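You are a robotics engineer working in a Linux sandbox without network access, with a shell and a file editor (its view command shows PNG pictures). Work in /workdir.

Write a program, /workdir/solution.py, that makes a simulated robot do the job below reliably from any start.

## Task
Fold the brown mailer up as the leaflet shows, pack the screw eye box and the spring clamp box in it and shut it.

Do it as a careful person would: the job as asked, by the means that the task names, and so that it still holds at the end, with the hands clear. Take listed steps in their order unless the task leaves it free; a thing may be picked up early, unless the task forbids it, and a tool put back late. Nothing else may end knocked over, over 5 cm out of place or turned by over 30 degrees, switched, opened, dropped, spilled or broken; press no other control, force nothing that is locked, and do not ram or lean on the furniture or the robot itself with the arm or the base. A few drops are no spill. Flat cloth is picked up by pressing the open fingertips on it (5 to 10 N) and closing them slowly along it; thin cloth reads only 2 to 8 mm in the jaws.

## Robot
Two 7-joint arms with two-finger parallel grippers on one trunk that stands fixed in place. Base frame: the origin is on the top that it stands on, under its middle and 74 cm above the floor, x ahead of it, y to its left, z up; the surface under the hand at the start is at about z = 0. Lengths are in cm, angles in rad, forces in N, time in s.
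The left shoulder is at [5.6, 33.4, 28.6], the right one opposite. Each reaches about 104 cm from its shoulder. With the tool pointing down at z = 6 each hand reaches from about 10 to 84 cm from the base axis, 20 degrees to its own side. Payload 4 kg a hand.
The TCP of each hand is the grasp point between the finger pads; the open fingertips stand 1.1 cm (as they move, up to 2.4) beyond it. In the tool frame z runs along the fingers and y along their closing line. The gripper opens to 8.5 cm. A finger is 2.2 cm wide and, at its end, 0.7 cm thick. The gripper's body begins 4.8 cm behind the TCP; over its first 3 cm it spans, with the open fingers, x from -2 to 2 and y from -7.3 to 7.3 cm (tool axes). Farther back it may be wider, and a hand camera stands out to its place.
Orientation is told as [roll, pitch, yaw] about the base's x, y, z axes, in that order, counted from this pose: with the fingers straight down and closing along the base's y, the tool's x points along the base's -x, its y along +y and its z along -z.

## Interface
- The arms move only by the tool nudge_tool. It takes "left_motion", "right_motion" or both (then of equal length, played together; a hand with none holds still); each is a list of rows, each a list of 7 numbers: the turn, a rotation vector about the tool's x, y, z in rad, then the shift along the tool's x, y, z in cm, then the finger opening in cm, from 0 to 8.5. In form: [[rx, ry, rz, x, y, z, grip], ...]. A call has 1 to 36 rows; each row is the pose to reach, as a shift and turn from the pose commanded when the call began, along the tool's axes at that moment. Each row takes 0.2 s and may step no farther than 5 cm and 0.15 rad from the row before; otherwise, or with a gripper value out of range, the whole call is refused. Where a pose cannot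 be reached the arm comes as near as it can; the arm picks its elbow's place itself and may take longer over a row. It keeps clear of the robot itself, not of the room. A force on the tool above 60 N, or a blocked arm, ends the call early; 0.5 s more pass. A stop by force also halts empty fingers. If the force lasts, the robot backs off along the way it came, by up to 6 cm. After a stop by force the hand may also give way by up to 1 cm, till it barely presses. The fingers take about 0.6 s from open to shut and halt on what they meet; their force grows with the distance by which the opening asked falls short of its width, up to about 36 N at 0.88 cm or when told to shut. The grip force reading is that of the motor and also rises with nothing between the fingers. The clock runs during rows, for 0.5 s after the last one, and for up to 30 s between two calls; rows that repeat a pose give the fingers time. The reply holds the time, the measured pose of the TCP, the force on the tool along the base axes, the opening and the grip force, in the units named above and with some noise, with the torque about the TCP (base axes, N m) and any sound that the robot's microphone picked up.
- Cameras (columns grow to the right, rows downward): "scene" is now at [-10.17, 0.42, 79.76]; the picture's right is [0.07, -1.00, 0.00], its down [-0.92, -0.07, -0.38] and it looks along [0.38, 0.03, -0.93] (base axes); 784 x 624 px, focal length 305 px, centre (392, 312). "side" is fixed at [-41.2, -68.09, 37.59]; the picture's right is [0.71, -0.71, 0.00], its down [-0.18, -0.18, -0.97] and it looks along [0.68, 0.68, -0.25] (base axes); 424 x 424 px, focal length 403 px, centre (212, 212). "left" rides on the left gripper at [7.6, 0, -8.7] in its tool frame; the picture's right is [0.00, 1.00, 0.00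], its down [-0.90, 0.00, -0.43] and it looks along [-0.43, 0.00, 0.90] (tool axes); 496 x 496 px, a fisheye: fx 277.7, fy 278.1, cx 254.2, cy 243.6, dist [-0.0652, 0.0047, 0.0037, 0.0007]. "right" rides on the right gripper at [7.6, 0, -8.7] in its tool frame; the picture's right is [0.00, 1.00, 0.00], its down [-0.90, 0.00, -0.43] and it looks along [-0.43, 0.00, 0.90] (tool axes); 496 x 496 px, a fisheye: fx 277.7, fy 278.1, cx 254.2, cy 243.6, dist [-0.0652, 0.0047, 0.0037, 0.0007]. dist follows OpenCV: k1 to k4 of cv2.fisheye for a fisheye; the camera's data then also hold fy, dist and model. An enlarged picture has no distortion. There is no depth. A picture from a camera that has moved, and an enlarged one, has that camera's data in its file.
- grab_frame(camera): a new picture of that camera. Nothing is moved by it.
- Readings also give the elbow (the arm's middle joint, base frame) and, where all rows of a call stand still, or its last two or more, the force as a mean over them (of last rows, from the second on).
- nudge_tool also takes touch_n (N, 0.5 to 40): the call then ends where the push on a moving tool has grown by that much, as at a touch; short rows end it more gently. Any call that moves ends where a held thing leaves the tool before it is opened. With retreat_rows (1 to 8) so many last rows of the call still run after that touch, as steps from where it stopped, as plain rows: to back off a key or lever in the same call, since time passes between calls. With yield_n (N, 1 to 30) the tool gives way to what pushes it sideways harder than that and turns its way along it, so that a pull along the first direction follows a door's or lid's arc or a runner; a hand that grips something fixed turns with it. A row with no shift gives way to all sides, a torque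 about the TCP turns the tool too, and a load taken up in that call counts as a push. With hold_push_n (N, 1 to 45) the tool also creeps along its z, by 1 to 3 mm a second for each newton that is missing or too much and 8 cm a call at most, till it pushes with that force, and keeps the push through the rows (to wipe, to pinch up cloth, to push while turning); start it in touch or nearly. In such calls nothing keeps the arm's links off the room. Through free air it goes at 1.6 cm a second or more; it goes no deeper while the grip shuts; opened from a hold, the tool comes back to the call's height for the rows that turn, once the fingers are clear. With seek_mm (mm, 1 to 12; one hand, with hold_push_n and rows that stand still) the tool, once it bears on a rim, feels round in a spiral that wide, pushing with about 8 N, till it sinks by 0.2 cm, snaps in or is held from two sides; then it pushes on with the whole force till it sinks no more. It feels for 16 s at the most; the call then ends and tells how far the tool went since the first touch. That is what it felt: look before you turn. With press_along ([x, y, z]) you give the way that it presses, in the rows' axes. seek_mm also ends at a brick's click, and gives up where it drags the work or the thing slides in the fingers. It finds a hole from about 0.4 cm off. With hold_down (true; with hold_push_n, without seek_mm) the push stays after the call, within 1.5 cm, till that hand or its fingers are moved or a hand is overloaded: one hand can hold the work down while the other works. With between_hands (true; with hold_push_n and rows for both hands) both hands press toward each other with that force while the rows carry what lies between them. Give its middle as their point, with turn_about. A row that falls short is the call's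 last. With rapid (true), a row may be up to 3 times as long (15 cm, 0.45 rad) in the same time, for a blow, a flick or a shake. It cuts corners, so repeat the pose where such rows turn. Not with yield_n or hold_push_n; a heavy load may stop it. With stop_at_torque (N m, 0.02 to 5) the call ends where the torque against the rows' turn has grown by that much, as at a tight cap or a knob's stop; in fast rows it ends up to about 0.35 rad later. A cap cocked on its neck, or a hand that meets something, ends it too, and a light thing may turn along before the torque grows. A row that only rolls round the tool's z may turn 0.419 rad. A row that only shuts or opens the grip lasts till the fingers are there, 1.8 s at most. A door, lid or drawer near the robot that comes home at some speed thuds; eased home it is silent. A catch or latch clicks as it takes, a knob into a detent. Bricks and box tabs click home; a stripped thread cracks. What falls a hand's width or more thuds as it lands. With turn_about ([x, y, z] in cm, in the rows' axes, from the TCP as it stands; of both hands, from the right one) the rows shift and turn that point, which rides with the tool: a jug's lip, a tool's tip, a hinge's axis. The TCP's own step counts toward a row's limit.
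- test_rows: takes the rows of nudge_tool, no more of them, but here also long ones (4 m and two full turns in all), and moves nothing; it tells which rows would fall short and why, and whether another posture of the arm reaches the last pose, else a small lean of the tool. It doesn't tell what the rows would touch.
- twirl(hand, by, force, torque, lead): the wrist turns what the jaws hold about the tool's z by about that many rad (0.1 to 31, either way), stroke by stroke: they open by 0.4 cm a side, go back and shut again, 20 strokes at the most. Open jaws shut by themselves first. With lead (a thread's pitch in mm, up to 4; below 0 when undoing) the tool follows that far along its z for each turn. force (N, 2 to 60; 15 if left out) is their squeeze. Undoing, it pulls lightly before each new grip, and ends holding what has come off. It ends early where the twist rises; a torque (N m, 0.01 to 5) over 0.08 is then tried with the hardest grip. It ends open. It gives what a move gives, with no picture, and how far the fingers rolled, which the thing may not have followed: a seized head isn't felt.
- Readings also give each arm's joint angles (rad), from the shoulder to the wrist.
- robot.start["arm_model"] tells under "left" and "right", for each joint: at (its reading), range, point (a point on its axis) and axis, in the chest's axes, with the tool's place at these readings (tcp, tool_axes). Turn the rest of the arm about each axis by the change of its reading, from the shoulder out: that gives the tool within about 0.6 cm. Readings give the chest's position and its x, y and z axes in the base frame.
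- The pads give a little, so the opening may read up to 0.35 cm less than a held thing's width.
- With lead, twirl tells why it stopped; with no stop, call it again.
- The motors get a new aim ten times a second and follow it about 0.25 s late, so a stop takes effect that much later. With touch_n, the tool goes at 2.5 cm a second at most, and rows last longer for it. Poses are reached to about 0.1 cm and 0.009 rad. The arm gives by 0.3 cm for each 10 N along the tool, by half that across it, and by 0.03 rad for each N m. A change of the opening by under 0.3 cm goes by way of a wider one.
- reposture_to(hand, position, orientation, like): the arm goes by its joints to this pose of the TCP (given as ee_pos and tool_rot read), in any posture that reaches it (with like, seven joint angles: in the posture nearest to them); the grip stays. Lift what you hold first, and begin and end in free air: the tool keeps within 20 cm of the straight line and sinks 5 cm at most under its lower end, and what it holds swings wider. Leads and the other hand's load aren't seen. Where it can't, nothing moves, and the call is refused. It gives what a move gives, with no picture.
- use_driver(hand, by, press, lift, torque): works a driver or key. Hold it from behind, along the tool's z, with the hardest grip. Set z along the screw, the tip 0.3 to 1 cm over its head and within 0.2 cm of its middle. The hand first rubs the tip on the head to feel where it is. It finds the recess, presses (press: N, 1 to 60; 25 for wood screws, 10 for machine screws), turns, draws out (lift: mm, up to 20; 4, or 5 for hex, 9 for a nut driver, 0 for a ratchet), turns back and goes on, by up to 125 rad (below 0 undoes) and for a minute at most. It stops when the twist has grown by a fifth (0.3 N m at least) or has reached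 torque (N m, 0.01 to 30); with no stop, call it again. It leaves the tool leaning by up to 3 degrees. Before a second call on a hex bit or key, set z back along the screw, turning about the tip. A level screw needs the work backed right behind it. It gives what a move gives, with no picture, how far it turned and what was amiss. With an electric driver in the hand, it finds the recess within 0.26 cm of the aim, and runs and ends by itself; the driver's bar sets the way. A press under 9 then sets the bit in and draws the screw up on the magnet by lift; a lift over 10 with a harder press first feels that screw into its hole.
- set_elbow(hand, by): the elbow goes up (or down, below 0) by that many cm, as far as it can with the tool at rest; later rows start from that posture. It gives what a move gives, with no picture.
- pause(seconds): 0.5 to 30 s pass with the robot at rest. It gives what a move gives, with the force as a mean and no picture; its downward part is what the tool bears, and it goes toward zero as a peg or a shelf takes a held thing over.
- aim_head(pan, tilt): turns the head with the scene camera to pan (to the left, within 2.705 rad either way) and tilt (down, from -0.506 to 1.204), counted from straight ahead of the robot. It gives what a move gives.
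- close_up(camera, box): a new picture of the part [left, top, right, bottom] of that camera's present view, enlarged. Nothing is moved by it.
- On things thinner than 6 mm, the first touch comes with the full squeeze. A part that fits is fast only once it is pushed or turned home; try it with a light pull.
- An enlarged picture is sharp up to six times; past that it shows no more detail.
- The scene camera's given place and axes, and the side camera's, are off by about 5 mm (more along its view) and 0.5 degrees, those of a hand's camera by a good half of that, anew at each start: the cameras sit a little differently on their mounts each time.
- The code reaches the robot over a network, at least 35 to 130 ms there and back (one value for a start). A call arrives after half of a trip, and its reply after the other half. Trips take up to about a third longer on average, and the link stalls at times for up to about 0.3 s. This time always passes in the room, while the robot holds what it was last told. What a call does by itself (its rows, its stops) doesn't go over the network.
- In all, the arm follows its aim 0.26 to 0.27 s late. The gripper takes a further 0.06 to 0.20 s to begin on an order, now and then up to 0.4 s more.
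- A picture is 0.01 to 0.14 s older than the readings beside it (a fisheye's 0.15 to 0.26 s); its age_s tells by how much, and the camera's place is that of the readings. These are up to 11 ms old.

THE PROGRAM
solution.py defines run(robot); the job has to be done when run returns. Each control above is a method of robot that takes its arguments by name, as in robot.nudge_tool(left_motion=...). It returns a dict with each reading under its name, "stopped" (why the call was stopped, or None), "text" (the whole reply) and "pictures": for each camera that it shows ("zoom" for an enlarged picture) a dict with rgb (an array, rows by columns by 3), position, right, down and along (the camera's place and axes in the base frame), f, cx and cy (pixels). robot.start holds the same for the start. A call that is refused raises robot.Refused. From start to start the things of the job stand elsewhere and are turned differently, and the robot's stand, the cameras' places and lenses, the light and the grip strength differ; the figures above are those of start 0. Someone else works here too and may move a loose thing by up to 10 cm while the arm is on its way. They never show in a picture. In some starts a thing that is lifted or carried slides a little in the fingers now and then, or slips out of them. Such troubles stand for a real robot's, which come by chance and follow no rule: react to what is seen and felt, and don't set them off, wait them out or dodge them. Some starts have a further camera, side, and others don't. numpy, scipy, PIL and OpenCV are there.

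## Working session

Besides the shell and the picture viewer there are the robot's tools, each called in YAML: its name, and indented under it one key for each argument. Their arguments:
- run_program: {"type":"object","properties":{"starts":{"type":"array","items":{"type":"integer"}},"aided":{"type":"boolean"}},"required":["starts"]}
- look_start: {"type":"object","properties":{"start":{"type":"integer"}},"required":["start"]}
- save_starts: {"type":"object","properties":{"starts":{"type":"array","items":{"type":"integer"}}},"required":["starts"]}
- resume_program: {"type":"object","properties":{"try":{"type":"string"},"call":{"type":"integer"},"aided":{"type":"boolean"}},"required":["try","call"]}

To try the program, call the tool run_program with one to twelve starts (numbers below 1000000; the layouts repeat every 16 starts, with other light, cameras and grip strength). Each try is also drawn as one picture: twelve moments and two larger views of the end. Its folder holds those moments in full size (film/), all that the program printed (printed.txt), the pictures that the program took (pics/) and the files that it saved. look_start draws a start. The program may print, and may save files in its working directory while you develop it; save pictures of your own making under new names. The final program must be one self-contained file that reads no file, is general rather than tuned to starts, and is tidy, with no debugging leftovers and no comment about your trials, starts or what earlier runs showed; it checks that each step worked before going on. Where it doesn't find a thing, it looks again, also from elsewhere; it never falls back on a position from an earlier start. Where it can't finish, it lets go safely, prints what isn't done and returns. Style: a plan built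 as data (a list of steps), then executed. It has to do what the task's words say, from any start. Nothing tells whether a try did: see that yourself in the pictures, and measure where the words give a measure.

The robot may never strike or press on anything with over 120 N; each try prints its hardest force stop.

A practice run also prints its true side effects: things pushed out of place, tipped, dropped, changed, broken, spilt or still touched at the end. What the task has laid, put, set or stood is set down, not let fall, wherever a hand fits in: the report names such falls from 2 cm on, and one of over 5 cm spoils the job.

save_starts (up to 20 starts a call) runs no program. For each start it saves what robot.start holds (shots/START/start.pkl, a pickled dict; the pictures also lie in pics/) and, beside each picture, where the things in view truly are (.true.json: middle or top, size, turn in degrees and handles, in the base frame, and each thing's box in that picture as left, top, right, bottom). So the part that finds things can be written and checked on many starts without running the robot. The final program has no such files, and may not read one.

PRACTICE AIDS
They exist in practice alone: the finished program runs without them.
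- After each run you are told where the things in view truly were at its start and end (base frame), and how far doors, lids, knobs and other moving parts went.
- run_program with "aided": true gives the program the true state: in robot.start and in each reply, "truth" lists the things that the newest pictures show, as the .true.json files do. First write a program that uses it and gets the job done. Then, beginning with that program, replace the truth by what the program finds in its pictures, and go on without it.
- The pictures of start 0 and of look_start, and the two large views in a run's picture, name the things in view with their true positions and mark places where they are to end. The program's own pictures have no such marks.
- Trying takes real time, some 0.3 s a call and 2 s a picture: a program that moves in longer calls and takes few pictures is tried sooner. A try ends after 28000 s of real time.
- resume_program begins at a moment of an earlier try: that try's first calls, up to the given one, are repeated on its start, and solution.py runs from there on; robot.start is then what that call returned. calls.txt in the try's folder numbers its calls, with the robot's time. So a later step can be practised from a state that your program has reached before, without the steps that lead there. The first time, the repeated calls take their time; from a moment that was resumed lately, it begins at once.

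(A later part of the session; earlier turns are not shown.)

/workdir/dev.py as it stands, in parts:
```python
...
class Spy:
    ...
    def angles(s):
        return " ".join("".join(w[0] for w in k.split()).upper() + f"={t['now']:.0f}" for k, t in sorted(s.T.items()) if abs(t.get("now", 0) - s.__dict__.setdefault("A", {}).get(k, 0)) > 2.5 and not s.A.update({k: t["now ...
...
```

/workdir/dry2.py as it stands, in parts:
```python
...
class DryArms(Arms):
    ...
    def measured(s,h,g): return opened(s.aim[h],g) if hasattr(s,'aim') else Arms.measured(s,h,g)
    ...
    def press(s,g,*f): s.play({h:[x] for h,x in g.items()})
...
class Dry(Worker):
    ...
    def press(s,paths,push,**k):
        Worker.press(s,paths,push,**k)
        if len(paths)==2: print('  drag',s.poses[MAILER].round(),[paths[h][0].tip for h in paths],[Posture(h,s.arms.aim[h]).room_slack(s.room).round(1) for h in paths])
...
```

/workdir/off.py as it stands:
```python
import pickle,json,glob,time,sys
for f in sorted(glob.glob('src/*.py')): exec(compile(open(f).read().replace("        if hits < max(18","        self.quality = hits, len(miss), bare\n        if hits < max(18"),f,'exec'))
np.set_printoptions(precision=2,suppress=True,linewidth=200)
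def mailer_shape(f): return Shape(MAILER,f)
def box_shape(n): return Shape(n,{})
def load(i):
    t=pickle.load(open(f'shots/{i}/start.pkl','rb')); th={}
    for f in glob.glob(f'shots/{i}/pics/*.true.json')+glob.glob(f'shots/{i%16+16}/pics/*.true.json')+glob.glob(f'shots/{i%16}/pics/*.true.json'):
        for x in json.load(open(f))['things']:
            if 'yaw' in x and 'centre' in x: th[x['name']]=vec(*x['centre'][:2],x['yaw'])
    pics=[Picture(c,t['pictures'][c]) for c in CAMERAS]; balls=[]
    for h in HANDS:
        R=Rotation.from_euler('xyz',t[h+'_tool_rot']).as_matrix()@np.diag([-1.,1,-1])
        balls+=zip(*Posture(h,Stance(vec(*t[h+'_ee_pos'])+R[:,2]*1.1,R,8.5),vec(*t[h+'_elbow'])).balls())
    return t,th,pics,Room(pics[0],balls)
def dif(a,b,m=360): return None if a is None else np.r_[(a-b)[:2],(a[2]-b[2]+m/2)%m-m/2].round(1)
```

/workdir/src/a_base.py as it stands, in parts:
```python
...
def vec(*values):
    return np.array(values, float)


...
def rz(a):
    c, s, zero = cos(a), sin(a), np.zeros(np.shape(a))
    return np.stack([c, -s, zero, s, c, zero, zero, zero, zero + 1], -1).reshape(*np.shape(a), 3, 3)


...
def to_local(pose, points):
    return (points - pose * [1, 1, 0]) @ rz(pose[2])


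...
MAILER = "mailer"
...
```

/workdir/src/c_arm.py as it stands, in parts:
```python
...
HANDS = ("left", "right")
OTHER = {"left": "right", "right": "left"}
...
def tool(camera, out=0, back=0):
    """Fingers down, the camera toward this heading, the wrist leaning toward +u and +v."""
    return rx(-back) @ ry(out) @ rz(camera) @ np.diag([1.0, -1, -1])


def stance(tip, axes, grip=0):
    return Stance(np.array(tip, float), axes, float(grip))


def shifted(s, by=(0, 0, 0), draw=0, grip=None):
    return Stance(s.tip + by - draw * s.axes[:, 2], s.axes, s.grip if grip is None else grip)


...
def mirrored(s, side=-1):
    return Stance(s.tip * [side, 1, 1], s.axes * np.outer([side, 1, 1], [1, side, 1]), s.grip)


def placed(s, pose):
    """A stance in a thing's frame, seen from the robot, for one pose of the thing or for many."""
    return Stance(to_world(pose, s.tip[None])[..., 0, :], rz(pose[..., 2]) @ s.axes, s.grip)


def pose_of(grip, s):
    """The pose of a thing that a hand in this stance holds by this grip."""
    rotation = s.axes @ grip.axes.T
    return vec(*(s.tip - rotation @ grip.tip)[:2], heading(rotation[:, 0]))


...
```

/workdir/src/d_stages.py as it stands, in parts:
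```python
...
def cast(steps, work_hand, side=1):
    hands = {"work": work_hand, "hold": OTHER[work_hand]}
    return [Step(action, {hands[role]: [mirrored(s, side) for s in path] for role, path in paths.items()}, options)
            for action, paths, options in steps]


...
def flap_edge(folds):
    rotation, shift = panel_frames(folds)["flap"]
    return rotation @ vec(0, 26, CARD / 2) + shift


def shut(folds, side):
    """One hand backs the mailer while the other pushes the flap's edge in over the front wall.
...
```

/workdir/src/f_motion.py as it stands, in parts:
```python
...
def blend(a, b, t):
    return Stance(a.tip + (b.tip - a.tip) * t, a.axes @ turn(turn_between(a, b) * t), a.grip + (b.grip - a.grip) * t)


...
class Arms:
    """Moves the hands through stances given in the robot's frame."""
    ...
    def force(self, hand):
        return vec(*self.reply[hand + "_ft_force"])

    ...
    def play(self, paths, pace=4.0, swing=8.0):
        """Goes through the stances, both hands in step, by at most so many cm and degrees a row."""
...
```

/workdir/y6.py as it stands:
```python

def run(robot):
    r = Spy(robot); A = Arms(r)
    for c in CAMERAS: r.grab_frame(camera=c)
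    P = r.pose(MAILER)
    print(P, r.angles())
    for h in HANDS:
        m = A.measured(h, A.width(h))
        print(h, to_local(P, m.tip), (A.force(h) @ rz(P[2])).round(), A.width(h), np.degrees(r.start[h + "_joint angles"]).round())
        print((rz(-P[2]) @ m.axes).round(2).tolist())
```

```bash
cd /workdir && for f in $(ls -d runs/0[67]*/log.txt runs/08*/log.txt 2>/dev/null); do grep -H -A2 "meet_flap" $f | grep -v "expect" | cut -c6-150; done | tail -70
```

```text
072_start101/log.txt-#400 t680 move  R[-3.5  1.9 10.5] F[0 1 0] g0.0   
072_start92/log.txt:#438 t768 meet_flap  L[ 2.6 -5.8  6.1] F[ 0 -3  1] g0.0   
072_start92/log.txt-#441 t772 press  L[ 2.6 -5.8  5.6] F[ 3 -1 16] g0.0   
072_start92/log.txt-#442 t775 move  R[-3.5  2.1 10.9] F[ 0 -1 -1] g0.0   
072_start93/log.txt:#352 t604 meet_flap  R[-2.6 -6.3  6.2] F[ 0 -3  0] g0.0   
072_start93/log.txt-#354 t607 press  R[-2.5 -6.3  5.6] F[-2 -2 16] g0.0  TF=100 
072_start93/log.txt-#355 t610 move  L[ 3.6  2.2 10.5] F[0 0 0] g0.0   
072_start94/log.txt:#413 t682 meet_flap  R[-2.6 -5.7  6.2] F[ 0 -3  0] g0.0   
072_start94/log.txt-#415 t684 press  R[-2.6 -5.7  5.6] F[-1 -1 16] g0.0   
072_start94/log.txt-#416 t686 move  L[ 3.5  2.2 10.7] F[0 0 0] g0.0   
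072_start95/log.txt:#454 t799 meet_flap  R[-2.3 -5.9  6.2] F[ 1 -3  0] g0.0   
072_start95/log.txt-#456 t801 press  R[-2.4 -6.   5.6] F[-1 -2 16] g0.0   
072_start95/log.txt-#457 t804 move  L[ 3.7  2.  10.8] F[0 0 0] g0.0   
072_start97/log.txt:#328 t555 meet_flap  R[-2.6 -5.6  6.2] F[-1 -3  1] g0.0   
072_start97/log.txt-#330 t558 press  R[-2.6 -5.6  5.6] F[-2  1 18] g0.0   
072_start97/log.txt-#331 t560 move  L[ 3.6  2.1 10.5] F[0 0 1] g0.0   
072_start98/log.txt:#350 t616 meet_flap  R[-2.5 -5.7  6.3] F[ 0 -4  0] g0.0   
072_start98/log.txt-#352 t618 press  R[-2.5 -5.8  5.6] F[-2 -1 16] g0.0   
072_start98/log.txt-#353 t621 move  L[ 3.5  2.  10.7] F[1 0 0] g0.0   
072_start99/log.txt:#398 t648 meet_flap  L[ 2.4 -6.   6.1] F[-1 -4  1] g0.0   
072_start99/log.txt-#400 t651 press  L[ 2.3 -6.   5.6] F[-2 -1 18] g0.0 err[-0.1 -0.3 -1.9]  
072_start99/log.txt-#401 t653 move  R[-3.4  2.  10.8] F[0 0 1] g0.0 err[-0.1 -0.3 -1.9]  
073_start102/log.txt:#386 t640 meet_flap  R[-2.6 -5.7  6.1] F[ 0 -3  0] g0.0   
073_start102/log.txt-#389 t644 press  R[-2.6 -5.8  5.6] F[-1  0 18] g0.0   
073_start102/log.txt-#390 t646 move  L[ 3.5  2.  10.7] F[ 0 -1 -1] g0.0   
073_start103/log.txt:#313 t535 meet_flap  L[ 2.6 -5.8  6.2] F[-1 -4  1] g0.0   
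073_start103/log.txt-#316 t539 press  L[ 2.6 -5.9  5.6] F[ 0 -1 17] g0.0   
073_start103/log.txt-#317 t541 move  R[-3.5  2.1 10.7] F[0 0 0] g0.0   
073_start104/log.txt:#372 t650 meet_flap  R[-2.7 -5.9  6.1] F[-1 -3  0] g0.0   
073_start104/log.txt-#375 t654 press  R[-2.7 -5.9  5.6] F[-3  0 19] g0.0   
073_start104/log.txt-#376 t657 move  L[ 3.5  2.3 10.7] F[1 0 1] g0.0   
073_start105/log.txt:#401 t712 meet_flap  R[-2.5 -5.7  6.2] F[ 0 -3  0] g0.0   
073_start105/log.txt-#403 t715 press  R[-2.4 -5.8  5.6] F[-3 -1 16] g0.0  TF=104 
073_start105/log.txt-#404 t717 move  L[ 3.6  2.2 10.7] F[1 1 0] g0.0   
073_start106/log.txt:#450 t789 meet_flap  L[ 2.8 -5.8  6.1] F[ 0 -4  1] g0.0 err[ 0.1 -0.2 -2. ]  
073_start106/log.txt-#452 t792 press  L[ 2.8 -5.8  5.6] F[ 0 -1 16] g0.0 err[ 0.1 -0.2 -2. ]  
073_start106/log.txt-#453 t794 move  R[-3.2  2.  10.8] F[0 1 0] g0.0 err[ 0.1 -0.2 -2. ]  
073_start107/log.txt:#361 t609 meet_flap  R[-2.6 -5.8  6.2] F[ 0 -3  0] g0.0   
073_start107/log.txt-#364 t613 press  R[-2.6 -5.9  5.6] F[-2 -3 16] g0.0  TF=105 
073_start107/log.txt-#365 t615 move  L[ 3.3  2.2 10.7] F[ 0  0 -1] g0.0   
073_start108/log.txt:#411 t704 meet_flap  L[ 2.7 -5.6  6.1] F[-1 -3  0] g0.0   
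073_start108/log.txt-#413 t706 press  L[ 2.7 -5.6  5.6] F[ 0  0 17] g0.0   
073_start108/log.txt-#414 t709 move  R[-3.5  2.2 10.7] F[0 0 0] g0.0   
073_start111/log.txt:#474 t844 meet_flap  R[-2.3 -5.7  6.3] F[ 0 -3  1] g0.0   
073_start111/log.txt-#476 t846 press  R[-2.4 -5.7  5.6] F[-3  0 20] g0.0  TF=107 
073_start111/log.txt-#477 t849 move  L[ 3.5  2.2 10.8] F[-1  0  0] g0.0   
073_start112/log.txt:#479 t788 meet_flap  R[-2.4 -5.7  6.3] F[ 0 -3  1] g0.0 err[ 0.1 -0.1  2.2]  
073_start112/log.txt-#481 t791 press  R[-2.4 -5.7  5.6] F[-1  0 16] g0.0 err[ 0.1 -0.1  2.2]  
073_start112/log.txt-#482 t793 move  L[ 3.7  2.2 10.6] F[1 0 0] g0.0 err[ 0.1 -0.1  2.2]  
073_start116/log.txt:#489 t816 meet_flap  L[ 2.7 -5.9  6.2] F[ 0 -3  0] g0.0   
073_start116/log.txt-#492 t820 press  L[ 2.5 -6.   5.6] F[ 3 -1 17] g0.0 err[-0.2  0.  -2.2] TF=104 
073_start116/log.txt-#493 t823 move  R[-3.6  2.3 10.8] F[-1  0  0] g0.0 err[-0.2  0.  -2.2]  
081_start340/log.txt:#518 t861 meet_flap  L[ 2.7 -5.6  6.2] F[ 0 -3  0] g0.0   
081_start340/log.txt-#521 t865 press  L[ 2.6 -5.6  5.6] F[ 1 -1 17] g0.0   
081_start340/log.txt-#522 t867 move  R[-3.4  2.2 10.7] F[ 0  0 -1] g0.0   
081_start351/log.txt:#528 t962 meet_flap  R[-2.7 -5.6  6.4] F[ 1 -3  0] g0.0   
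081_start351/log.txt-#530 t965 press  R[-2.7 -5.7  5.6] F[-4 -2 19] g0.0  TF=108 
081_start351/log.txt-#531 t967 move  L[ 3.6  2.3 10.6] F[ 0 -1 -1] g0.0   
081_start383/log.txt:#517 t938 meet_flap  L[ 2.5 -5.7  6.2] F[-1 -3  2] g0.0   
081_start383/log.txt-#520 t942 press  L[ 2.5 -5.7  5.6] F[ 1 -1 17] g0.0   
081_start383/log.txt-#521 t944 move  R[-3.5  2.2 10.9] F[ 0 -1  1] g0.0   
081_start398/log.txt:#461 t763 meet_flap  L[ 2.6 -6.   6.2] F[ 0 -4  1] g0.0   
081_start398/log.txt-#464 t767 press  L[ 2.6 -5.9  5.6] F[ 1  0 18] g0.0   
081_start398/log.txt-#465 t769 move  R[-3.5  2.  10.8] F[ 0 -1  0] g0.0   
081_start500012/log.txt:#431 t756 meet_flap  L[ 2.6 -5.8  6.1] F[ 1 -4  0] g0.0   
081_start500012/log.txt-#433 t758 press  L[ 2.5 -5.8  5.6] F[ 2 -1 19] g0.0  TF=107 
081_start500012/log.txt-#434 t760 move  R[-3.4  2.2 10.8] F[1 1 0] g0.0   
081_start500015/log.txt:#484 t833 meet_flap  R[-2.7 -5.6  6.2] F[ 0 -3  1] g0.0   
081_start500015/log.txt-#486 t836 press  R[-2.6 -5.6  5.6] F[ 0  0 16] g0.0 err[-0. -0.  2.] TF=108 
081_start500015/log.txt-#487 t838 move  L[ 3.5  2.2 10.8] F[0 0 0] g0.0 err[-0. -0.  2.]  
```

```bash
cd /workdir && cat src/a_base.py src/c_arm.py
```

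```text
"""Fold a roll-end mailer with two hands, pack two small boxes in it and shut it.

Lengths are in cm and angles in degrees. The mailer's frame has its origin under the middle of
its floor, u along the front wall, v toward the lid and z up. A pose is (x, y, yaw).
"""
import contextlib
import itertools
import re
from collections import namedtuple

import cv2
import numpy as np
from scipy import ndimage
from scipy.spatial import cKDTree
from scipy.spatial.transform import Rotation


class Trouble(Exception):
    """A step did not have its effect. Snags are the stances, by hand, that an arm did not get to."""

    def __init__(self, message, snags=None):
        super().__init__(message)
        self.snags = snags or {}


# ---------------------------------------------------------------- geometry

def vec(*values):
    return np.array(values, float)


def sin(a):
    return np.sin(np.radians(a))


def cos(a):
    return np.cos(np.radians(a))


def wrap(a):
    return (a + 180) % 360 - 180


def norm(v):
    return np.linalg.norm(v, axis=-1)


def unit(v):
    return v / np.maximum(norm(v), 1e-9)[..., None]


def dot(a, b):
    return (a * b).sum(-1)


def heading(v):
    return np.degrees(np.arctan2(v[..., 1], v[..., 0]))


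def turn(rotvec):
    return Rotation.from_rotvec(rotvec, degrees=True).as_matrix()


def rx(a):
    return turn([a, 0, 0])


def ry(a):
    return turn([0, a, 0])


def rz(a):
    c, s, zero = cos(a), sin(a), np.zeros(np.shape(a))
    return np.stack([c, -s, zero, s, c, zero, zero, zero, zero + 1], -1).reshape(*np.shape(a), 3, 3)


def to_world(pose, points):
    """Points (n, 3) of a thing at one pose (3,) or at many (m, 3)."""
    pose, points = np.asarray(pose, float), np.asarray(points, float)
    moved = points @ np.swapaxes(rz(pose[..., 2]), -1, -2)
    origin = pose * [1, 1, 0]
    return moved + (origin[:, None] if pose.ndim > 1 else origin)


def to_local(pose, points):
    return (points - pose * [1, 1, 0]) @ rz(pose[2])


def along_outline(corners, pitch, trim=0.0):
    """Points on a closed outline, and the direction of the outline at each."""
    points, directions = [], []
    for a, b in zip(corners, np.roll(corners, -1, 0)):
        length = norm(b - a)
        if length > 2 * trim:
            for s in np.linspace(trim, length - trim, int((length - 2 * trim) / pitch) + 2):
                points.append(a + unit(b - a) * s)
                directions.append(unit(b - a))
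    return np.array(points), np.array(directions)


UP = vec(0, 0, 1)

# ---------------------------------------------------------------- the things

CARD = 0.3
Panel = namedtuple("Panel", "parent hinge axis outline")


def rectangle(u0, u1, v0, v1):
    return [(u0, v0), (u1, v0), (u1, v1), (u0, v1)]


def blank_panels():
    """Each panel turns on a crease of the same name. The floor tips up while the lid outweighs it."""
    panels = {
        "floor": Panel("table", (0, 5.4), (-1, 0), rectangle(-9.3, 9.3, -5.4, 5.4)),
        "front": Panel("floor", (0, -5.4), (-1, 0), rectangle(-9, 9, -10.8, -5.4)),
        "back": Panel("floor", (0, 5.4), (1, 0), rectangle(-9, 9, 5.4, 10.9)),
        "lid": Panel("back", (0, 10.9), (1, 0), rectangle(-8.2, 8.2, 10.9, 21.3)),
        "flap": Panel("lid", (0, 21.3), (1, 0), [(-7.7, 21.3), (7.7, 21.3), (7.7, 24.3), (7.1, 25.4),
                                                 (6, 26), (-6, 26), (-7.1, 25.4), (-7.7, 24.3)]),
    }
    ear = np.array([(9, 5.7), (13.85, 5.7), (13.85, 9.1), (11.4, 10.5), (9, 10.6)])
    wing = [(8.2, 11.1), (9.5, 11.4), (10.5, 12.2), (12.7, 15.5), (12.7, 18.9), (8.2, 20.5)]
    inner = [(15.5, -5.1), (20.6, -4.8), (20.6, -3.8), (20.9, -3.8), (20.9, -1.85), (20.6, -1.85)]
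    inner += [(u, -v) for u, v in inner[::-1]]
    for s in (1, -1):
        for name, parent, u, outline in (
                ("front ear", "front", 9, ear * [1, -1]), ("back ear", "back", 9, ear), ("wing", "lid", 8.2, wing),
                ("outer", "floor", 9.3, rectangle(9.3, 14.8, -5.5, 5.5)),
                ("top", ("outer", s), 14.8, rectangle(14.8, 15.5, -5.3, 5.3)), ("inner", ("top", s), 15.5, inner)):
            panels[name, s] = Panel(parent, (s * u, 0), (0, -s), np.array(outline) * [s, 1])
    return panels


PANELS = blank_panels()
CREASES = list(PANELS)
MAILER = "mailer"
BOXES = {"screw eye box": (9.2, 4.6, 2.0), "spring clamp box": (7.6, 4.2, 1.8)}


def panel_frames(folds):
    """The turn and the shift of each panel, with the creases at these angles."""
    frames = {"table": (np.eye(3), np.zeros(3))}
    for name, own in zip(CREASES, turn([vec(*PANELS[name].axis, 0) * folds.get(name, 0) for name in CREASES])):
        rotation, shift = frames[PANELS[name].parent]
        hinge = vec(*PANELS[name].hinge, CARD / 2)
        frames[name] = rotation @ own, shift + rotation @ (hinge - own @ hinge)
    return frames


def level(outline, z):
    return np.c_[outline, np.full(len(outline), z)]


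def face(panel, corners):
    """A panel's name, a coarse outline, and fine outline points with their neighbours ahead and within."""
    points, directions = along_outline(corners, 0.7, 0.5)
    inward = corners.mean(0) - points
    inward = unit(inward - directions * dot(inward, directions)[:, None])
    return panel, along_outline(corners, 1.5)[0], np.array([points, points + directions, points + inward])


def box_faces(length, width, height):
    low, high = (level(rectangle(-length / 2, length / 2, -width / 2, width / 2), z) for z in (0, height))
    sides = [np.array([low[i - 1], low[i], high[i], high[i - 1]]) for i in range(4)]
    return [face("table", corners) for corners in (high, *sides)]


FACES = {MAILER: [face(name, level(panel.outline, z)) for name, panel in PANELS.items() for z in (0, CARD)],
         **{name: box_faces(*size) for name, size in BOXES.items()}}


class Shape:
    """The outlines of a thing in its own frame."""

    def __init__(self, name, folds, lift=0.0):
        self.name, self.folds, self.lift = name, folds, lift
        frames = panel_frames(folds)
        parts = [[points @ frames[panel][0].T + frames[panel][1] + lift * UP for points in both]
                 for panel, *both in FACES[name]]
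        self.outlines = [outline for outline, _ in parts]
        self.cloud = np.vstack(self.outlines)
        self.edge, ahead, within = np.concatenate([fine for _, fine in parts], 1)
        self.tangent, self.inward = ahead - self.edge, within - self.edge

    def bent(self, folds):
        return Shape(self.name, {**self.folds, **folds}, self.lift)

# ---------------------------------------------------------------- the arms

HANDS = ("left", "right")
OTHER = {"left": "right", "right": "left"}
SHOULDER = {"left": vec(6, 33, 28.6), "right": vec(6, -33, 28.6)}
UPPER_ARM, FOREARM, WRIST_TO_TCP = 42.1, 31.4, 31.0

# A hand's stance: the point between its fingertips, its tool axes and its opening.
Stance = namedtuple("Stance", "tip axes grip")


def finger_reach(grip):
    """How far the fingertips stand beyond the TCP."""
    return np.sqrt(5.75 ** 2 - (grip / 2 - 0.57) ** 2) - 3.32


def tool(camera, out=0, back=0):
    """Fingers down, the camera toward this heading, the wrist leaning toward +u and +v."""
    return rx(-back) @ ry(out) @ rz(camera) @ np.diag([1.0, -1, -1])


def stance(tip, axes, grip=0):
    return Stance(np.array(tip, float), axes, float(grip))


def shifted(s, by=(0, 0, 0), draw=0, grip=None):
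    return Stance(s.tip + by - draw * s.axes[:, 2], s.axes, s.grip if grip is None else grip)


def swung(s, rotation, about):
    return Stance(about + rotation @ (s.tip - about), rotation @ s.axes, s.grip)


def mirrored(s, side=-1):
    return Stance(s.tip * [side, 1, 1], s.axes * np.outer([side, 1, 1], [1, side, 1]), s.grip)


def placed(s, pose):
    """A stance in a thing's frame, seen from the robot, for one pose of the thing or for many."""
    return Stance(to_world(pose, s.tip[None])[..., 0, :], rz(pose[..., 2]) @ s.axes, s.grip)


def pose_of(grip, s):
    """The pose of a thing that a hand in this stance holds by this grip."""
    rotation = s.axes @ grip.axes.T
    return vec(*(s.tip - rotation @ grip.tip)[:2], heading(rotation[:, 0]))


def hand_balls(grip):
    """Balls round a hand: x, y in the tool's axes, height above the fingertips, radius."""
    finger = [(0, grip / 2 + 0.4, 1.2, 1.2), (0, grip / 2 + 0.6, 3.6, 1.4), (0, grip / 3 + 2.4, 6.4, 1.9),
              (0, grip / 7 + 4.6, 9.3, 1.8), (5, 2, 17.5, 2.9)]
    body = [(0, 0, 11, 3.6), (0, 0, 15, 4.1), (0, 0, 20, 4.8), (0, 0, 26.5, 5), (-3.7, 0, 12.5, 2.2), (8, 0, 12.2, 2.5)]
    return np.array(finger + [(x, -y, h, r) for x, y, h, r in finger] + body)


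class Posture:
    """An arm with its elbow up, for one stance of its hand or for many."""

    def __init__(self, hand, s, elbow=None):
        self.hand, self.stance, shoulder = hand, s, SHOULDER[hand]
        along = s.axes[..., 2]
        self.wrist = s.tip - along * (WRIST_TO_TCP + finger_reach(s.grip))
        span, line = norm(self.wrist - shoulder), unit(self.wrist - shoulder)
        across = unit(np.cross(UP, line))
        near = np.clip((span ** 2 + UPPER_ARM ** 2 - FOREARM ** 2) / (2 * span), 0, UPPER_ARM)[..., None]
        if elbow is None:
            elbow = shoulder + line * near + np.cross(line, across) * np.sqrt(UPPER_ARM ** 2 - near ** 2)
        forearm = unit(self.wrist - elbow)
        straight, aside, inward = dot(forearm, along), dot(across, along), dot(np.cross(across, forearm), along)
        flat = across - (forearm + along) * (aside / np.maximum(1 + straight, 0.05))[..., None]
        twist = np.arctan2(dot(flat, s.axes[..., 0]), -dot(flat, s.axes[..., 1]))
        roll = np.arctan2(np.clip(aside, -0.06, 0.06) - aside, abs(inward) + 0.08) * np.tanh(8 * inward + 1)
        bend = np.degrees(np.arccos(np.clip(straight, -1, 1)))
        self.roll, self.bend = np.degrees(roll), bend * np.sign(8 * inward + 1)
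        self.last_joint = wrap(np.degrees(twist - roll))
        self.slack = np.min([span - 24.6, 71.5 - span, (112 - bend) / 3, (168 - abs(self.last_joint)) / 7,
                             (150 - abs(heading(line))) / 7, norm((self.wrist - shoulder)[..., :2]) - 9], 0)
        self.elbow = elbow
        self.limbs = np.stack([s.tip - along * 19, s.tip - along * 26] + list(np.linspace(self.wrist, elbow, 5))
                              + list(np.linspace(elbow, shoulder, 5)[1:3]), -2)
        self.limb_radii = vec(4.6, 4.6, 5, 5.5, 5.8, 6.5, 7.8, 7.5, 7)

    def balls(self):
        hand = hand_balls(self.stance.grip)
        middles = self.stance.tip[..., None, :] + (hand[:, :3] * [1, 1, -1]) @ np.swapaxes(self.stance.axes, -1, -2)
        return np.concatenate([middles, self.limbs[..., 2:, :]], -2), np.r_[hand[:, 3], self.limb_radii[2:] + 0.4]

    def room_slack(self, room):
        """The least margin, in about cm, to the ends of the joints, to the room and to where the arm has snagged."""
        middles, radii = self.balls()
        snags = [norm(self.wrist - snag.wrist) / 3 - 0.8 for snag in room.snags if snag.hand == self.hand]
        return np.min([self.slack, (room.gap(middles) - radii).min(-1) - 0.5, *snags], 0)


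def ball_gap(a, a_radii, b, b_radii):
    return (norm(a[..., :, None, :] - b[..., None, :, :]) - a_radii[:, None] - b_radii).min((-1, -2))
```

```bash
cd /workdir && cat > y7.py <<'EOF'

def run(robot):
    r = Spy(robot); A = Arms(r); A.raise_elbow = lambda h: None; A.elbow_room = lambda h: 99
    work = min(HANDS, key=A.width); hold = OTHER[work]
    P = r.pose(MAILER); side = int(np.sign(to_local(P, A.aim[work].tip)[0]))
    steps = cast(shut({"front": 87}, side).steps, work, side)
    old = mirrored(stance((-0.5, 6.6, 3.2), tool(-90, -14, 4), 8.5), side)
    pose = pose_of(old, A.aim[hold]); print(pose, P, r.angles())
    A.aim[work] = A.measured(work, 0)
    folds = {"back": r.T["back wall"]["now"], "lid": r.T["lid"]["now"], "flap": r.T["tuck flap"]["now"]}
    A.play({hold: [placed(steps[2].paths[hold][-1], pose)]}, pace=1)
    o = steps[3].options; off = flap_edge(folds) - o["edge"]; print(off)
    path = [shifted(s, off * sh) for s, sh in zip(steps[3].paths[work], o["shares"])]
    def tell():
        print(to_local(pose, A.measured(work, 0).tip), *[(A.force(h) @ rz(P[2])).round() for h in (work, hold)], r.T["brown mailer"]["centre"], r.angles())
    for i, (a, b) in enumerate(zip([path[0]] + path, path)):
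        for t in (0.33, 0.66, 1) if i > 1 else (1,):
            A.play({work: [placed(blend(a, b, t), pose)]}, pace=0.6); tell()
    try: A.press({work: placed(steps[5].paths[work][0], pose)}, vec(0, 0, -18), False)
    except Trouble as e: print(e)
    tell()
EOF
X=y7.py ./mk 10 6
```

```text
02:38:52
```

resume_program:
  try: "086_start500020"
  call: 513
  aided: true

```text
start 500020: the program ran to its end; ended at 875 s after 14 calls; force stops 0; side effects: parcel front is still touched; parcel back is still touched; parcel flap is still touched; picture: runs/089_start500020/film.png
truly, at the start (base frame, cm): brown mailer middle [10.4, 14.2, 0.2], turned -93.0 degrees; screw eye box middle [21.9, 37.4, 1.0], turned -122.0 degrees; brown mailer inside top [10.8, 14.2, 0.3], turned -93.0 degrees; spring clamp box middle [24.9, -23.0, 0.9], turned -160.0 degrees; leaflet middle [45.1, -1.4, 13.3], turned -100.0 degrees; brown mailer tuck flap middle [34.1, 12.9, 0.2], turned to -0.0 degrees (shut 90.0, open 0.0); brown mailer right lid wing middle [26.0, 3.1, 0.2], turned to 0.0 degrees (shut 90.0, open 0.0); brown mailer lid middle [26.5, 13.3, 0.2], turned to -0.0 degrees (shut 90.0, open 0.0); brown mailer right back ear middle [17.8, 2.4, 0.2], turned to 0.0 degrees (shut 90.0, open 0.0); brown mailer back wall middle [18.5, 13.7, 0.2], turned to -0.0 degrees (shut 90.0, open 0.0); brown mailer left lid wing middle [27.2, 23.5, 0.2], turned to 0.0 degrees (shut 90.0, open 0.0); brown mailer right outer wall middle [9.7, 2.1, 0.2], turned to -0.0 degrees (shut 90.0, open 0.0); brown mailer right wall top middle [9.5, -1.0, 0.2], turned to 0.0 degrees (shut 90.0, open 0.0); brown mailer left back ear middle [19.0, 25.1, 0.2], turned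 to 0.0 degrees (shut 90.0, open 0.0); brown mailer right inner wall middle [9.4, -4.0, 0.2], turned to 0.0 degrees (shut 90.0, open 0.0)
truly, at the end (base frame, cm): brown mailer middle [20.4, 4.3, 0.2], turned 90.0 degrees; brown mailer back wall middle [15.0, 4.3, 2.9], turned to 91.4 degrees (shut 90.0, open 0.0); brown mailer tuck flap middle [24.3, 4.3, 10.2], turned to 101.7 degrees (shut 90.0, open 0.0); brown mailer front wall middle [25.8, 4.3, 2.9], turned to 89.9 degrees (shut 90.0, open 0.0); brown mailer lid middle [19.1, 4.3, 9.0], turned to 48.9 degrees (shut 90.0, open 0.0); brown mailer right wall top middle [20.4, 13.3, 5.7], turned to 84.3 degrees (shut 90.0, open 0.0); brown mailer right inner wall middle [20.4, 13.0, 3.0], turned to 94.9 degrees (shut 90.0, open 0.0); brown mailer right outer wall middle [20.4, 13.7, 2.9], turned to 89.5 degrees (shut 90.0, open 0.0); brown mailer left lid wing middle [20.4, -4.0, 7.5], turned to 87.6 degrees (shut 90.0, open 0.0); brown mailer left wall top middle [20.3, -4.7, 5.7], turned to 80.8 degrees (shut 90.0, open 0.0); brown mailer left outer wall middle [20.3, -5.0, 2.9], turned to 89.5 degrees (shut 90.0, open 0.0); leaflet middle [45.1, -1.4, 13.3], turned -100.0 degrees; kit screwdriver middle [28.5, -2.0, -33.5], turned -90.0 degrees; gripper body middle [40.5, 15.0, -32.4], turned -90.0 degrees; gripper kit board middle [36.0, 15.0, -35.1], turned -90.0 degrees
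truly, parts that move: brown mailer tuck flap turns from 90 (shut) to 0 (open) degrees: -0 at the start, -0 to 101.7 on the way, 101.7 at the end; brown mailer right lid wing turns from 90 (shut) to 0 (open) degrees: 0 at the start, 0 to 88 on the way, 87.6 at the end; brown mailer lid turns from 90 (shut) to 0 (open) degrees: -0 at the start, -0 to 61.5 on the way, 48.9 at the end; brown mailer right back ear turns from 90 (shut) to 0 (open) degrees: 0 at the start, 0 to 0 on the way, 0 at the end; brown mailer back wall turns from 90 (shut) to 0 (open) degrees: -0 at the start, -0 to 91.4 on the way, 91.4 at the end; brown mailer left lid wing turns from 90 (shut) to 0 (open) degrees: 0 at the start, 0 to 88 on the way, 87.6 at the end; brown mailer right outer wall turns from 90 (shut) to 0 (open) degrees: -0 at the start, -0 to 89.5 on the way, 89.5 at the end; brown mailer right wall top turns from 90 (shut) to 0 (open) degrees: 0 at the start, 0 to 84.3 on the way, 84.3 at the end
[20.51  4.41 88.43] [20.6  4.3 88. ] BW=91 FW=90 LIW=98 LLW=88 LOW=90 LWT=81 L=62 RIW=95 RLW=88 ROW=90 RWT=84 TF=13
[0.   0.14 0.6 ]
[  2.64 -12.87  10.  ] [ 1. -1.  0.] [-0.  0.  0.] [20.6, 4.3, 0.2] 
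[  2.65 -10.16   9.98] [ 1. -1.  1.] [-1.  0.  0.] [20.5, 4.3, 0.2] 
[ 2.76 -9.79  9.5 ] [ 1. -3.  1.] [-0.  2. -0.] [20.4, 4.3, 0.2] TF=26
[ 2.73 -9.5   9.02] [ 1. -3.  1.] [-0.  2.  1.] [20.4, 4.3, 0.2] L=57 TF=40
[ 2.67 -8.97  8.5 ] [ 0. -4.  0.] [-1.  4.  0.] [20.4, 4.3, 0.4] TF=53
[ 2.59 -8.84  7.65] [-0. -3.  3.] [-0.  3.  0.] [20.4, 4.3, 0.3] TF=60
[ 2.65 -8.63  6.98] [ 0. -3.  1.] [-0.  2.  1.] [20.4, 4.3, 0.2] TF=66
[ 2.53 -8.33  6.19] [ 1. -2.  1.] [-2.  3.  0.] [20.4, 4.3, 0.2] TF=73
[ 2.55 -7.49  6.14] [-1. -3.  0.] [0. 3. 0.] [20.4, 4.3, 0.3] L=54 TF=82
[ 2.49 -6.75  6.11] [-0. -4.  0.] [-0.  5.  0.] [20.4, 4.3, 0.3] TF=90
[ 2.51 -5.78  6.01] [ 1. -3.  2.] [-1.  3.  0.] [20.4, 4.3, 0.3] L=49 TF=101
[ 2.48 -5.91  5.57] [ 1. -2. 18.] [-1.  3.  0.] [20.4, 4.3, 0.2]
```

resume_program:
  try: "086_start500020"
  call: 537
  aided: true

```text
start 500020: the program ran to its end; ended at 911 s after 15 calls; force stops 0; side effects: parcel front is still touched; parcel back is still touched; parcel flap is still touched; picture: runs/090_start500020/film.png
truly, at the start (base frame, cm): brown mailer middle [10.4, 14.2, 0.2], turned -93.0 degrees; screw eye box middle [21.9, 37.4, 1.0], turned -122.0 degrees; brown mailer inside top [10.8, 14.2, 0.3], turned -93.0 degrees; spring clamp box middle [24.9, -23.0, 0.9], turned -160.0 degrees; leaflet middle [45.1, -1.4, 13.3], turned -100.0 degrees; brown mailer tuck flap middle [34.1, 12.9, 0.2], turned to -0.0 degrees (shut 90.0, open 0.0); brown mailer right lid wing middle [26.0, 3.1, 0.2], turned to 0.0 degrees (shut 90.0, open 0.0); brown mailer lid middle [26.5, 13.3, 0.2], turned to -0.0 degrees (shut 90.0, open 0.0); brown mailer right back ear middle [17.8, 2.4, 0.2], turned to 0.0 degrees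 (shut 90.0, open 0.0); brown mailer back wall middle [18.5, 13.7, 0.2], turned to -0.0 degrees (shut 90.0, open 0.0); brown mailer left lid wing middle [27.2, 23.5, 0.2], turned to 0.0 degrees (shut 90.0, open 0.0); brown mailer right outer wall middle [9.7, 2.1, 0.2], turned to -0.0 degrees (shut 90.0, open 0.0); brown mailer right wall top middle [9.5, -1.0, 0.2], turned to 0.0 degrees (shut 90.0, open 0.0); brown mailer left back ear middle [19.0, 25.1, 0.2], turned to 0.0 degrees (shut 90.0, open 0.0); brown mailer right inner wall middle [9.4, -4.0, 0.2], turned to 0.0 degrees (shut 90.0, open 0.0)
truly, at the end (base frame, cm): brown mailer middle [20.6, 4.7, 0.2], turned 102.0 degrees; screw eye box middle [20.8, 1.3, 1.3], turned -171.0 degrees; spring clamp box middle [19.5, 7.7, 1.2], turned 10.0 degrees; brown mailer back wall middle [15.4, 3.7, 2.9], turned to 91.4 degrees (shut 90.0, open 0.0); brown mailer tuck flap middle [24.1, 5.5, 11.1], turned to 99.8 degrees (shut 90.0, open 0.0); brown mailer front wall middle [25.8, 5.8, 2.9], turned to 91.4 degrees (shut 90.0, open 0.0); brown mailer lid middle [19.1, 4.4, 9.4], turned to 43.8 degrees (shut 90.0, open 0.0); brown mailer right wall top middle [18.8, 13.6, 5.7], turned to 84.3 degrees (shut 90.0, open 0.0); brown mailer right inner wall middle [18.8, 13.2, 3.0], turned to 94.9 degrees (shut 90.0, open 0.0); brown mailer right outer wall middle [18.7, 13.9, 2.9], turned to 89.5 degrees (shut 90.0, open 0.0); brown mailer left inner wall middle [22.3, -3.7, 3.1], turned to 98.4 degrees (shut 90.0, open 0.0); brown mailer left lid wing middle [22.2, -3.4, 8.0], turned to 87.3 degrees (shut 90.0, open 0.0); brown mailer left wall top middle [22.4, -4.1, 5.7], turned to 80.8 degrees (shut 90.0, open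 0.0); brown mailer left outer wall middle [22.5, -4.4, 2.9], turned to 89.6 degrees (shut 90.0, open 0.0); brown mailer left front ear middle [25.3, -3.5, 2.7], turned to 89.5 degrees (shut 90.0, open 0.0); leaflet middle [45.1, -1.4, 13.3], turned -100.0 degrees
truly, parts that move: brown mailer tuck flap turns from 90 (shut) to 0 (open) degrees: -0 at the start, -0 to 99.8 on the way, 99.8 at the end; brown mailer right lid wing turns from 90 (shut) to 0 (open) degrees: 0 at the start, 0 to 88 on the way, 87.3 at the end; brown mailer lid turns from 90 (shut) to 0 (open) degrees: -0 at the start, -0 to 61.9 on the way, 43.8 at the end; brown mailer right back ear turns from 90 (shut) to 0 (open) degrees: 0 at the start, 0 to 0 on the way, 0 at the end; brown mailer back wall turns from 90 (shut) to 0 (open) degrees: -0 at the start, -0 to 91.4 on the way, 91.4 at the end; brown mailer left lid wing turns from 90 (shut) to 0 (open) degrees: 0 at the start, 0 to 88 on the way, 87.3 at the end; brown mailer right outer wall turns from 90 (shut) to 0 (open) degrees: -0 at the start, -0 to 89.5 on the way, 89.5 at the end; brown mailer right wall top turns from 90 (shut) to 0 (open) degrees: 0 at the start, 0 to 84.3 on the way, 84.3 at the end
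[20.65  4.93 99.39] [ 20.7   4.8 101. ] BW=91 FW=91 LIW=98 LLW=87 LOW=90 LWT=81 L=41 RIW=95 RLW=87 ROW=90 RWT=84 TF=50
[0.   2.2  2.17]
[  2.79 -10.63  11.99] [ 0. -1.  0.] [-0.  1.  0.] [20.7, 4.8, 0.2] 
[ 2.86 -7.98 11.69] [ 2. -1. -0.] [-1.  2.  1.] [20.6, 4.8, 0.2] 
[ 2.76 -7.86 10.92] [ 1. -3. -1.] [-0.  3.  1.] [20.6, 4.7, 0.2] TF=59
[ 2.88 -7.74 10.23] [-1. -2.  0.] [-1.  2.  0.] [20.6, 4.8, 0.2] TF=66
[ 2.79 -7.56  9.43] [-0. -1.  0.] [-0.  1.  1.] [20.6, 4.8, 0.2] TF=73
[ 2.84 -7.74  8.6 ] [-0. -1.  1.] [-1.  2.  0.] [20.6, 4.8, 0.2] TF=69
[ 2.86 -7.91  7.65] [ 0. -1.  1.] [0. 1. 0.] [20.6, 4.8, 0.2] L=44
[ 2.89 -8.04  6.54] [-0. -1. -0.] [-0.  1. -1.] [20.6, 4.8, 0.2] L=47 TF=73
[ 2.79 -7.4   6.52] [ 0. -3.  1.] [1. 3. 0.] [20.6, 4.7, 0.2] TF=78
[ 2.8  -6.58  6.39] [ 1. -4. -0.] [0. 4. 1.] [20.5, 4.7, 0.2] L=42 TF=88
[ 2.82 -5.72  6.26] [ 1. -4.  0.] [-1.  4.  2.] [20.5, 4.8, 0.2] TF=95
[ 2.75 -5.72  5.57] [-1. -1. 19.] [-1.  2.  0.] [20.6, 4.7, 0.2] TF=100
```

```bash
cd /workdir && X=y6.py ./mk 10 6
```

```text
02:44:31
```

resume_program:
  try: "086_start500020"
  call: 538
  aided: true

```text
start 500020: the program ran to its end; ended at 901 s after 3 calls; force stops 0; side effects: parcel back is still touched; parcel flap is still touched; picture: runs/091_start500020/film.png
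truly, at the start (base frame, cm): brown mailer middle [10.4, 14.2, 0.2], turned -93.0 degrees; screw eye box middle [21.9, 37.4, 1.0], turned -122.0 degrees; brown mailer inside top [10.8, 14.2, 0.3], turned -93.0 degrees; spring clamp box middle [24.9, -23.0, 0.9], turned -160.0 degrees; leaflet middle [45.1, -1.4, 13.3], turned -100.0 degrees; brown mailer tuck flap middle [34.1, 12.9, 0.2], turned to -0.0 degrees (shut 90.0, open 0.0); brown mailer right lid wing middle [26.0, 3.1, 0.2], turned to 0.0 degrees (shut 90.0, open 0.0); brown mailer lid middle [26.5, 13.3, 0.2], turned to -0.0 degrees (shut 90.0, open 0.0); brown mailer right back ear middle [17.8, 2.4, 0.2], turned to 0.0 degrees (shut 90.0, open 0.0); brown mailer back wall middle [18.5, 13.7, 0.2], turned to -0.0 degrees (shut 90.0, open 0.0); brown mailer left lid wing middle [27.2, 23.5, 0.2], turned to 0.0 degrees (shut 90.0, open 0.0); brown mailer right outer wall middle [9.7, 2.1, 0.2], turned to -0.0 degrees (shut 90.0, open 0.0); brown mailer right wall top middle [9.5, -1.0, 0.2], turned to 0.0 degrees (shut 90.0, open 0.0); brown mailer left back ear middle [19.0, 25.1, 0.2], turned to 0.0 degrees (shut 90.0, open 0.0); brown mailer right inner wall middle [9.4, -4.0, 0.2], turned to 0.0 degrees (shut 90.0, open 0.0)
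truly, at the end (base frame, cm): brown mailer middle [20.2, 4.6, 0.3], turned 101.0 degrees; brown mailer back wall middle [14.9, 3.6, 2.9], turned to 91.4 degrees (shut 90.0, open 0.0); brown mailer tuck flap middle [25.0, 5.6, 7.6], turned to 96.4 degrees (shut 90.0, open 0.0); brown mailer front wall middle [25.4, 5.7, 3.1], turned to 91.4 degrees (shut 90.0, open 0.0); brown mailer lid middle [19.6, 4.5, 7.8], turned to 65.8 degrees (shut 90.0, open 0.0); brown mailer right lid wing middle [18.9, 12.8, 6.0], turned to 88.1 degrees (shut 90.0, open 0.0); brown mailer right wall top middle [18.4, 13.5, 5.8], turned to 84.3 degrees (shut 90.0, open 0.0); brown mailer right inner wall middle [18.5, 13.1, 3.1], turned to 94.9 degrees (shut 90.0, open 0.0); brown mailer left inner wall middle [21.8, -3.9, 3.2], turned to 98.4 degrees (shut 90.0, open 0.0); brown mailer right outer wall middle [18.3, 13.8, 3.0], turned to 89.5 degrees (shut 90.0, open 0.0); brown mailer left lid wing middle [22.1, -3.4, 6.0], turned to 88.1 degrees (shut 90.0, open 0.0); brown mailer left wall top middle [21.8, -4.2, 5.8], turned to 80.8 degrees (shut 90.0, open 0.0); brown mailer left outer wall middle [22.0, -4.6, 3.0], turned to 89.6 degrees (shut 90.0, open 0.0); leaflet middle [45.1, -1.4, 13.3], turned -100.0 degrees; kit screwdriver middle [28.5, -2.0, -33.5], turned -90.0 degrees; gripper body middle [40.5, 15.0, -32.4], turned -90.0 degrees
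truly, parts that move: brown mailer tuck flap turns from 90 (shut) to 0 (open) degrees: -0 at the start, -0 to 96.4 on the way, 96.4 at the end; brown mailer right lid wing turns from 90 (shut) to 0 (open) degrees: 0 at the start, 0 to 88.1 on the way, 88.1 at the end; brown mailer lid turns from 90 (shut) to 0 (open) degrees: -0 at the start, -0 to 65.8 on the way, 65.8 at the end; brown mailer right back ear turns from 90 (shut) to 0 (open) degrees: 0 at the start, 0 to 0 on the way, 0 at the end; brown mailer back wall turns from 90 (shut) to 0 (open) degrees: -0 at the start, -0 to 91.4 on the way, 91.4 at the end; brown mailer left lid wing turns from 90 (shut) to 0 (open) degrees: 0 at the start, 0 to 88.1 on the way, 88.1 at the end; brown mailer right outer wall turns from 90 (shut) to 0 (open) degrees: -0 at the start, -0 to 89.5 on the way, 89.5 at the end; brown mailer right wall top turns from 90 (shut) to 0 (open) degrees: 0 at the start, 0 to 84.3 on the way, 84.3 at the end
[ 20.2   4.6 101. ] BW=91 FW=91 LIW=98 LLW=88 LOW=90 LWT=81 L=66 RIW=95 RLW=88 ROW=90 RWT=84 TF=96
left [ 2.74 -6.5   6.34] [  1. -11.   2.] 0.0 [ 22.  22. -20. 138. -21.  12. -30.]
[[-0.02, -0.97, -0.25], [-1.0, 0.01, 0.06], [-0.05, 0.25, -0.97]]
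right [-0.17  6.59  3.22] [-1.  8.  2.] 8.51 [ 73.  31.  -4. 136.  -0.  -1. -66.]
[[-0.02, -0.97, 0.24], [-1.0, 0.0, -0.08], [0.07, -0.24, -0.97]]
```

```bash
cd /workdir && cat dry2.py; cat dr2; sed -n '610,660p' runs/086_start500020/calls.txt | awk '{printf "%s:%s ", $1, $4}'; ls runs/086_start500020/pics | head -8; cat ed.py
```

```text
exec(open('off.py').read()); import os,hashlib
exec(open('t5.py').read().split("exec(open('off.py').read())")[1].split("if __name__")[0])
class DryArms(Arms):
    rows=0
    def measured(s,h,g): return opened(s.aim[h],g) if hasattr(s,'aim') else Arms.measured(s,h,g)
    def send(s,rows,rapid=False,**k):
        last=s.aim
        for r in rows:
            for h in r: assert norm(tcp(r[h])-tcp(last[h]))<(15 if rapid else 5) and norm(turn_between(last[h],r[h]))<(25 if rapid else 8.5)
            last=r
        s.aim.update(rows[-1]); s.rows+=len(rows)+3; s.reply=dict(s.reply)
        for h in rows[0]:
            p=Posture(h,s.aim[h]); s.reply[h+'_elbow']=p.limbs[6]; s.reply[h+'_joint angles']=[0]*6+[np.radians(p.last_joint)*(1 if h=='right' else -1)]
        return len(rows)
    def raise_elbow(s,h): pass
    def press(s,g,*f): s.play({h:[x] for h,x in g.items()})
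    def repose(s,h,g):
        a=s.polar(h); s.aim[h]=g; s.send([{h:g}],1); s.rows+=abs(s.polar(h)-a).max()/4
    def lower(s,h,g,*a): s.play({h:[g]})
    def wait(s,t): s.rows+=5*t
    def route(s,h,g,*a):
        m,c=Arms.route(s,h,g,*a); s.note=(h,round(m,1),c[0].round(),c[-1].round()); 
        if m<-0.5:
            P=Posture(h,from_polar(h,np.linspace(c[:-1],c[1:],4,axis=1).reshape(-1,6),4)); b,r=P.balls()
            s.note+=('\n via',c[2].round(),*['\n '+str(np.minimum(x,9).round().astype(int)) for x in (P.slack,P.room_slack(s.room),ball_gap(b,r,*s.balls(OTHER[h]))+1,(a[0].query(b)[0]-r).min(-1))])
        if m<-0.5 and os.environ.get('V'): print('   tight',*s.note)
        return m,c
class Dry(Worker):
    def pictures(s,*a): return []
    def locate(s,n,p,shape=None): s.card=Shape(MAILER,s.folds)
    def finish(s,_,task,folds): s.tasks.remove(task); s.folds=folds; s.card=Shape(MAILER,folds)
    def feel(s,*a,**k): pass
    def move(s,paths,frame=MAILER,pace=4.0,bearing=False):
        Worker.move(s,paths,frame,pace,bearing)
        if bearing and frame in BOXES: (h,p),=s.in_world(paths,frame).items(); s.poses[frame]=vec(*p[0].tip[:2],s.poses[frame][2])
    feel_down=listen=see_packed=see_folded=feel
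    def set_down(s,paths,frame=MAILER): s.move(paths,frame); (h,p),=s.in_world(paths,frame).items(); s.poses[s.holds[h].name]=pose_of(s.holds[h].grip,p[-1]); s.holds={}
    def press(s,paths,push,**k):
        Worker.press(s,paths,push,**k)
        if len(paths)==2: print('  drag',s.poses[MAILER].round(),[paths[h][0].tip for h in paths],[Posture(h,s.arms.aim[h]).room_slack(s.room).round(1) for h in paths])
class R: pass
PLAN=Planner.plan
os.makedirs('/tmp/plans',exist_ok=True); H=hashlib.md5(''.join(open(f).read() for f in sorted(glob.glob('src/[a-e]*.py'))).encode()).hexdigest()[:6]
for i in map(int,sys.argv[1:]):
    t,th,pics,room=load(i); g=Gauge(); seen={n:g.find(pics,Shape(n,{}),room,900 if n==MAILER else 40) for n in (MAILER,*BOXES)}; th[MAILER]=th['brown mailer']
    for n,x in seen.items():
        if x is not None:
            d=dif(x[0],th[n],360 if n==MAILER else 180); th[n]=x[0]
            if abs(d*[1,1,.2]).max()>1.6: print(i,'  OFF',n,d)
        elif n==MAILER: print(i,'  unseen',n)
    p=th[MAILER]; room.map_out([to_world(p,o) for o in mailer_shape({}).outlines])
    r=R(); r.start=t; w=Dry(r); w.arms=DryArms(r); w.room=w.arms.room=room; w.card=Shape(MAILER,{}); R.Refused=KeyError; w.poses.update({MAILER:p,**{n:th[n] for n in BOXES}}); f=f'/tmp/plans/{i}_{H}'
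    w.survey=w.take_stock=lambda:None; t0=time.time(); notes=[]; lf=th.get('leaflet')
    if lf is not None and room.stand is not None:
        e=np.r_[to_local(room.stand,lf*[1,1,0])[:2]-[0,9.8],wrap(lf[2]-room.stand[2])]
        if abs(e*[.6,1,.4]).max()>1.6: notes.append(f'STAND {e}')
    elif lf is not None: notes.append('NOSTAND')
    def plan(P,_p=PLAN):
        S=_p(P); notes.append(str(np.round(P.solve(P.tasks,P.folds)[0][0,P.cell(P.poses[MAILER])])) if P.solved else 'draw')
        if os.environ.get('V'): print(show(P,S,P.poses[MAILER]))
        return S
    Planner.plan=plan
    try: w.work(); w.stand_clear(); print(i,i%16,'ok' if not w.tasks else 'UNDONE',int(w.arms.rows//5),'s',len(room.walls),'walls',*notes,flush=True)
    except Trouble as e: print(i,i%16,'FAIL',w.tasks[:1] and w.tasks[0].name,e,*notes,flush=True)
#!/bin/bash
export OMP_NUM_THREADS=1 OPENBLAS_NUM_THREADS=1; echo "$@" | xargs -n1 -P2 sh -c 'timeout 400 python3 dry2.py $0 2>&1 | grep -v "^  drag" | uniq -c | sed -E "s/^ +1 //" | tail -${T:-12}'
610:set_elbow 611:nudge_tool 612:set_elbow 613:nudge_tool 614:nudge_tool 615:grab_frame 616:grab_frame 617:grab_frame 618:nudge_tool 619:set_elbow 620:nudge_tool 621:reposture_to 622:nudge_tool 623:grab_frame 624:grab_frame 625:grab_frame 626:nudge_tool 627:nudge_tool 628:nudge_tool 629:nudge_tool 630:nudge_tool 631:nudge_tool 632:nudge_tool 633:nudge_tool 634:nudge_tool 635:nudge_tool 636:nudge_tool 637:nudge_tool 638:set_elbow 639:nudge_tool 640:nudge_tool 641:set_elbow 642:nudge_tool 643:nudge_tool 644:grab_frame 645:grab_frame 646:grab_frame 647:nudge_tool 648:nudge_tool 649:reposture_to 650:nudge_tool 651:grab_frame 652:grab_frame 653:grab_frame 654:nudge_tool 655:nudge_tool 656:nudge_tool 657:nudge_tool 658:nudge_tool 659:nudge_tool 660:nudge_tool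 000_left.json
000_left.png
000_right.json
000_right.png
000_scene.json
000_scene.png
000_side.json
000_side.png
def sub(p,a,b):
    p={'a':'src/a_base.py','b':'src/b_vision.py','c':'src/c_arm.py','d':'src/d_stages.py','e':'src/e_planner.py','f':'src/f_motion.py','g':'src/g_job.py'}.get(p,p)
    s=open(p).read()
    if isinstance(a,tuple):
        i=s.index(a[0]); j=s.index(a[1],i) if a[1] else len(s); s=s[:i]+b+s[j:]
    else:
        assert a in s,(p,a); s=s.replace(a,b)
    open(p,'w').write(s)
```

save_starts:
  starts: [500020]

```text
shots/500020: start.pkl, pics/000_scene.true.json, pics/000_right.true.json, pics/000_left.true.json, pics/000_side.true.json
```

```bash
cd /workdir && sed -i 's/^    for c in CAMERAS: r.grab_frame/    print([l for l in r.start["text"].split("\\n") if not l.startswith(("clock", "left_", "right_", "chest", "head pan"))])\n&/' y6.py && X=y6.py ./mk 10 6
```

```text
02:46:38
```

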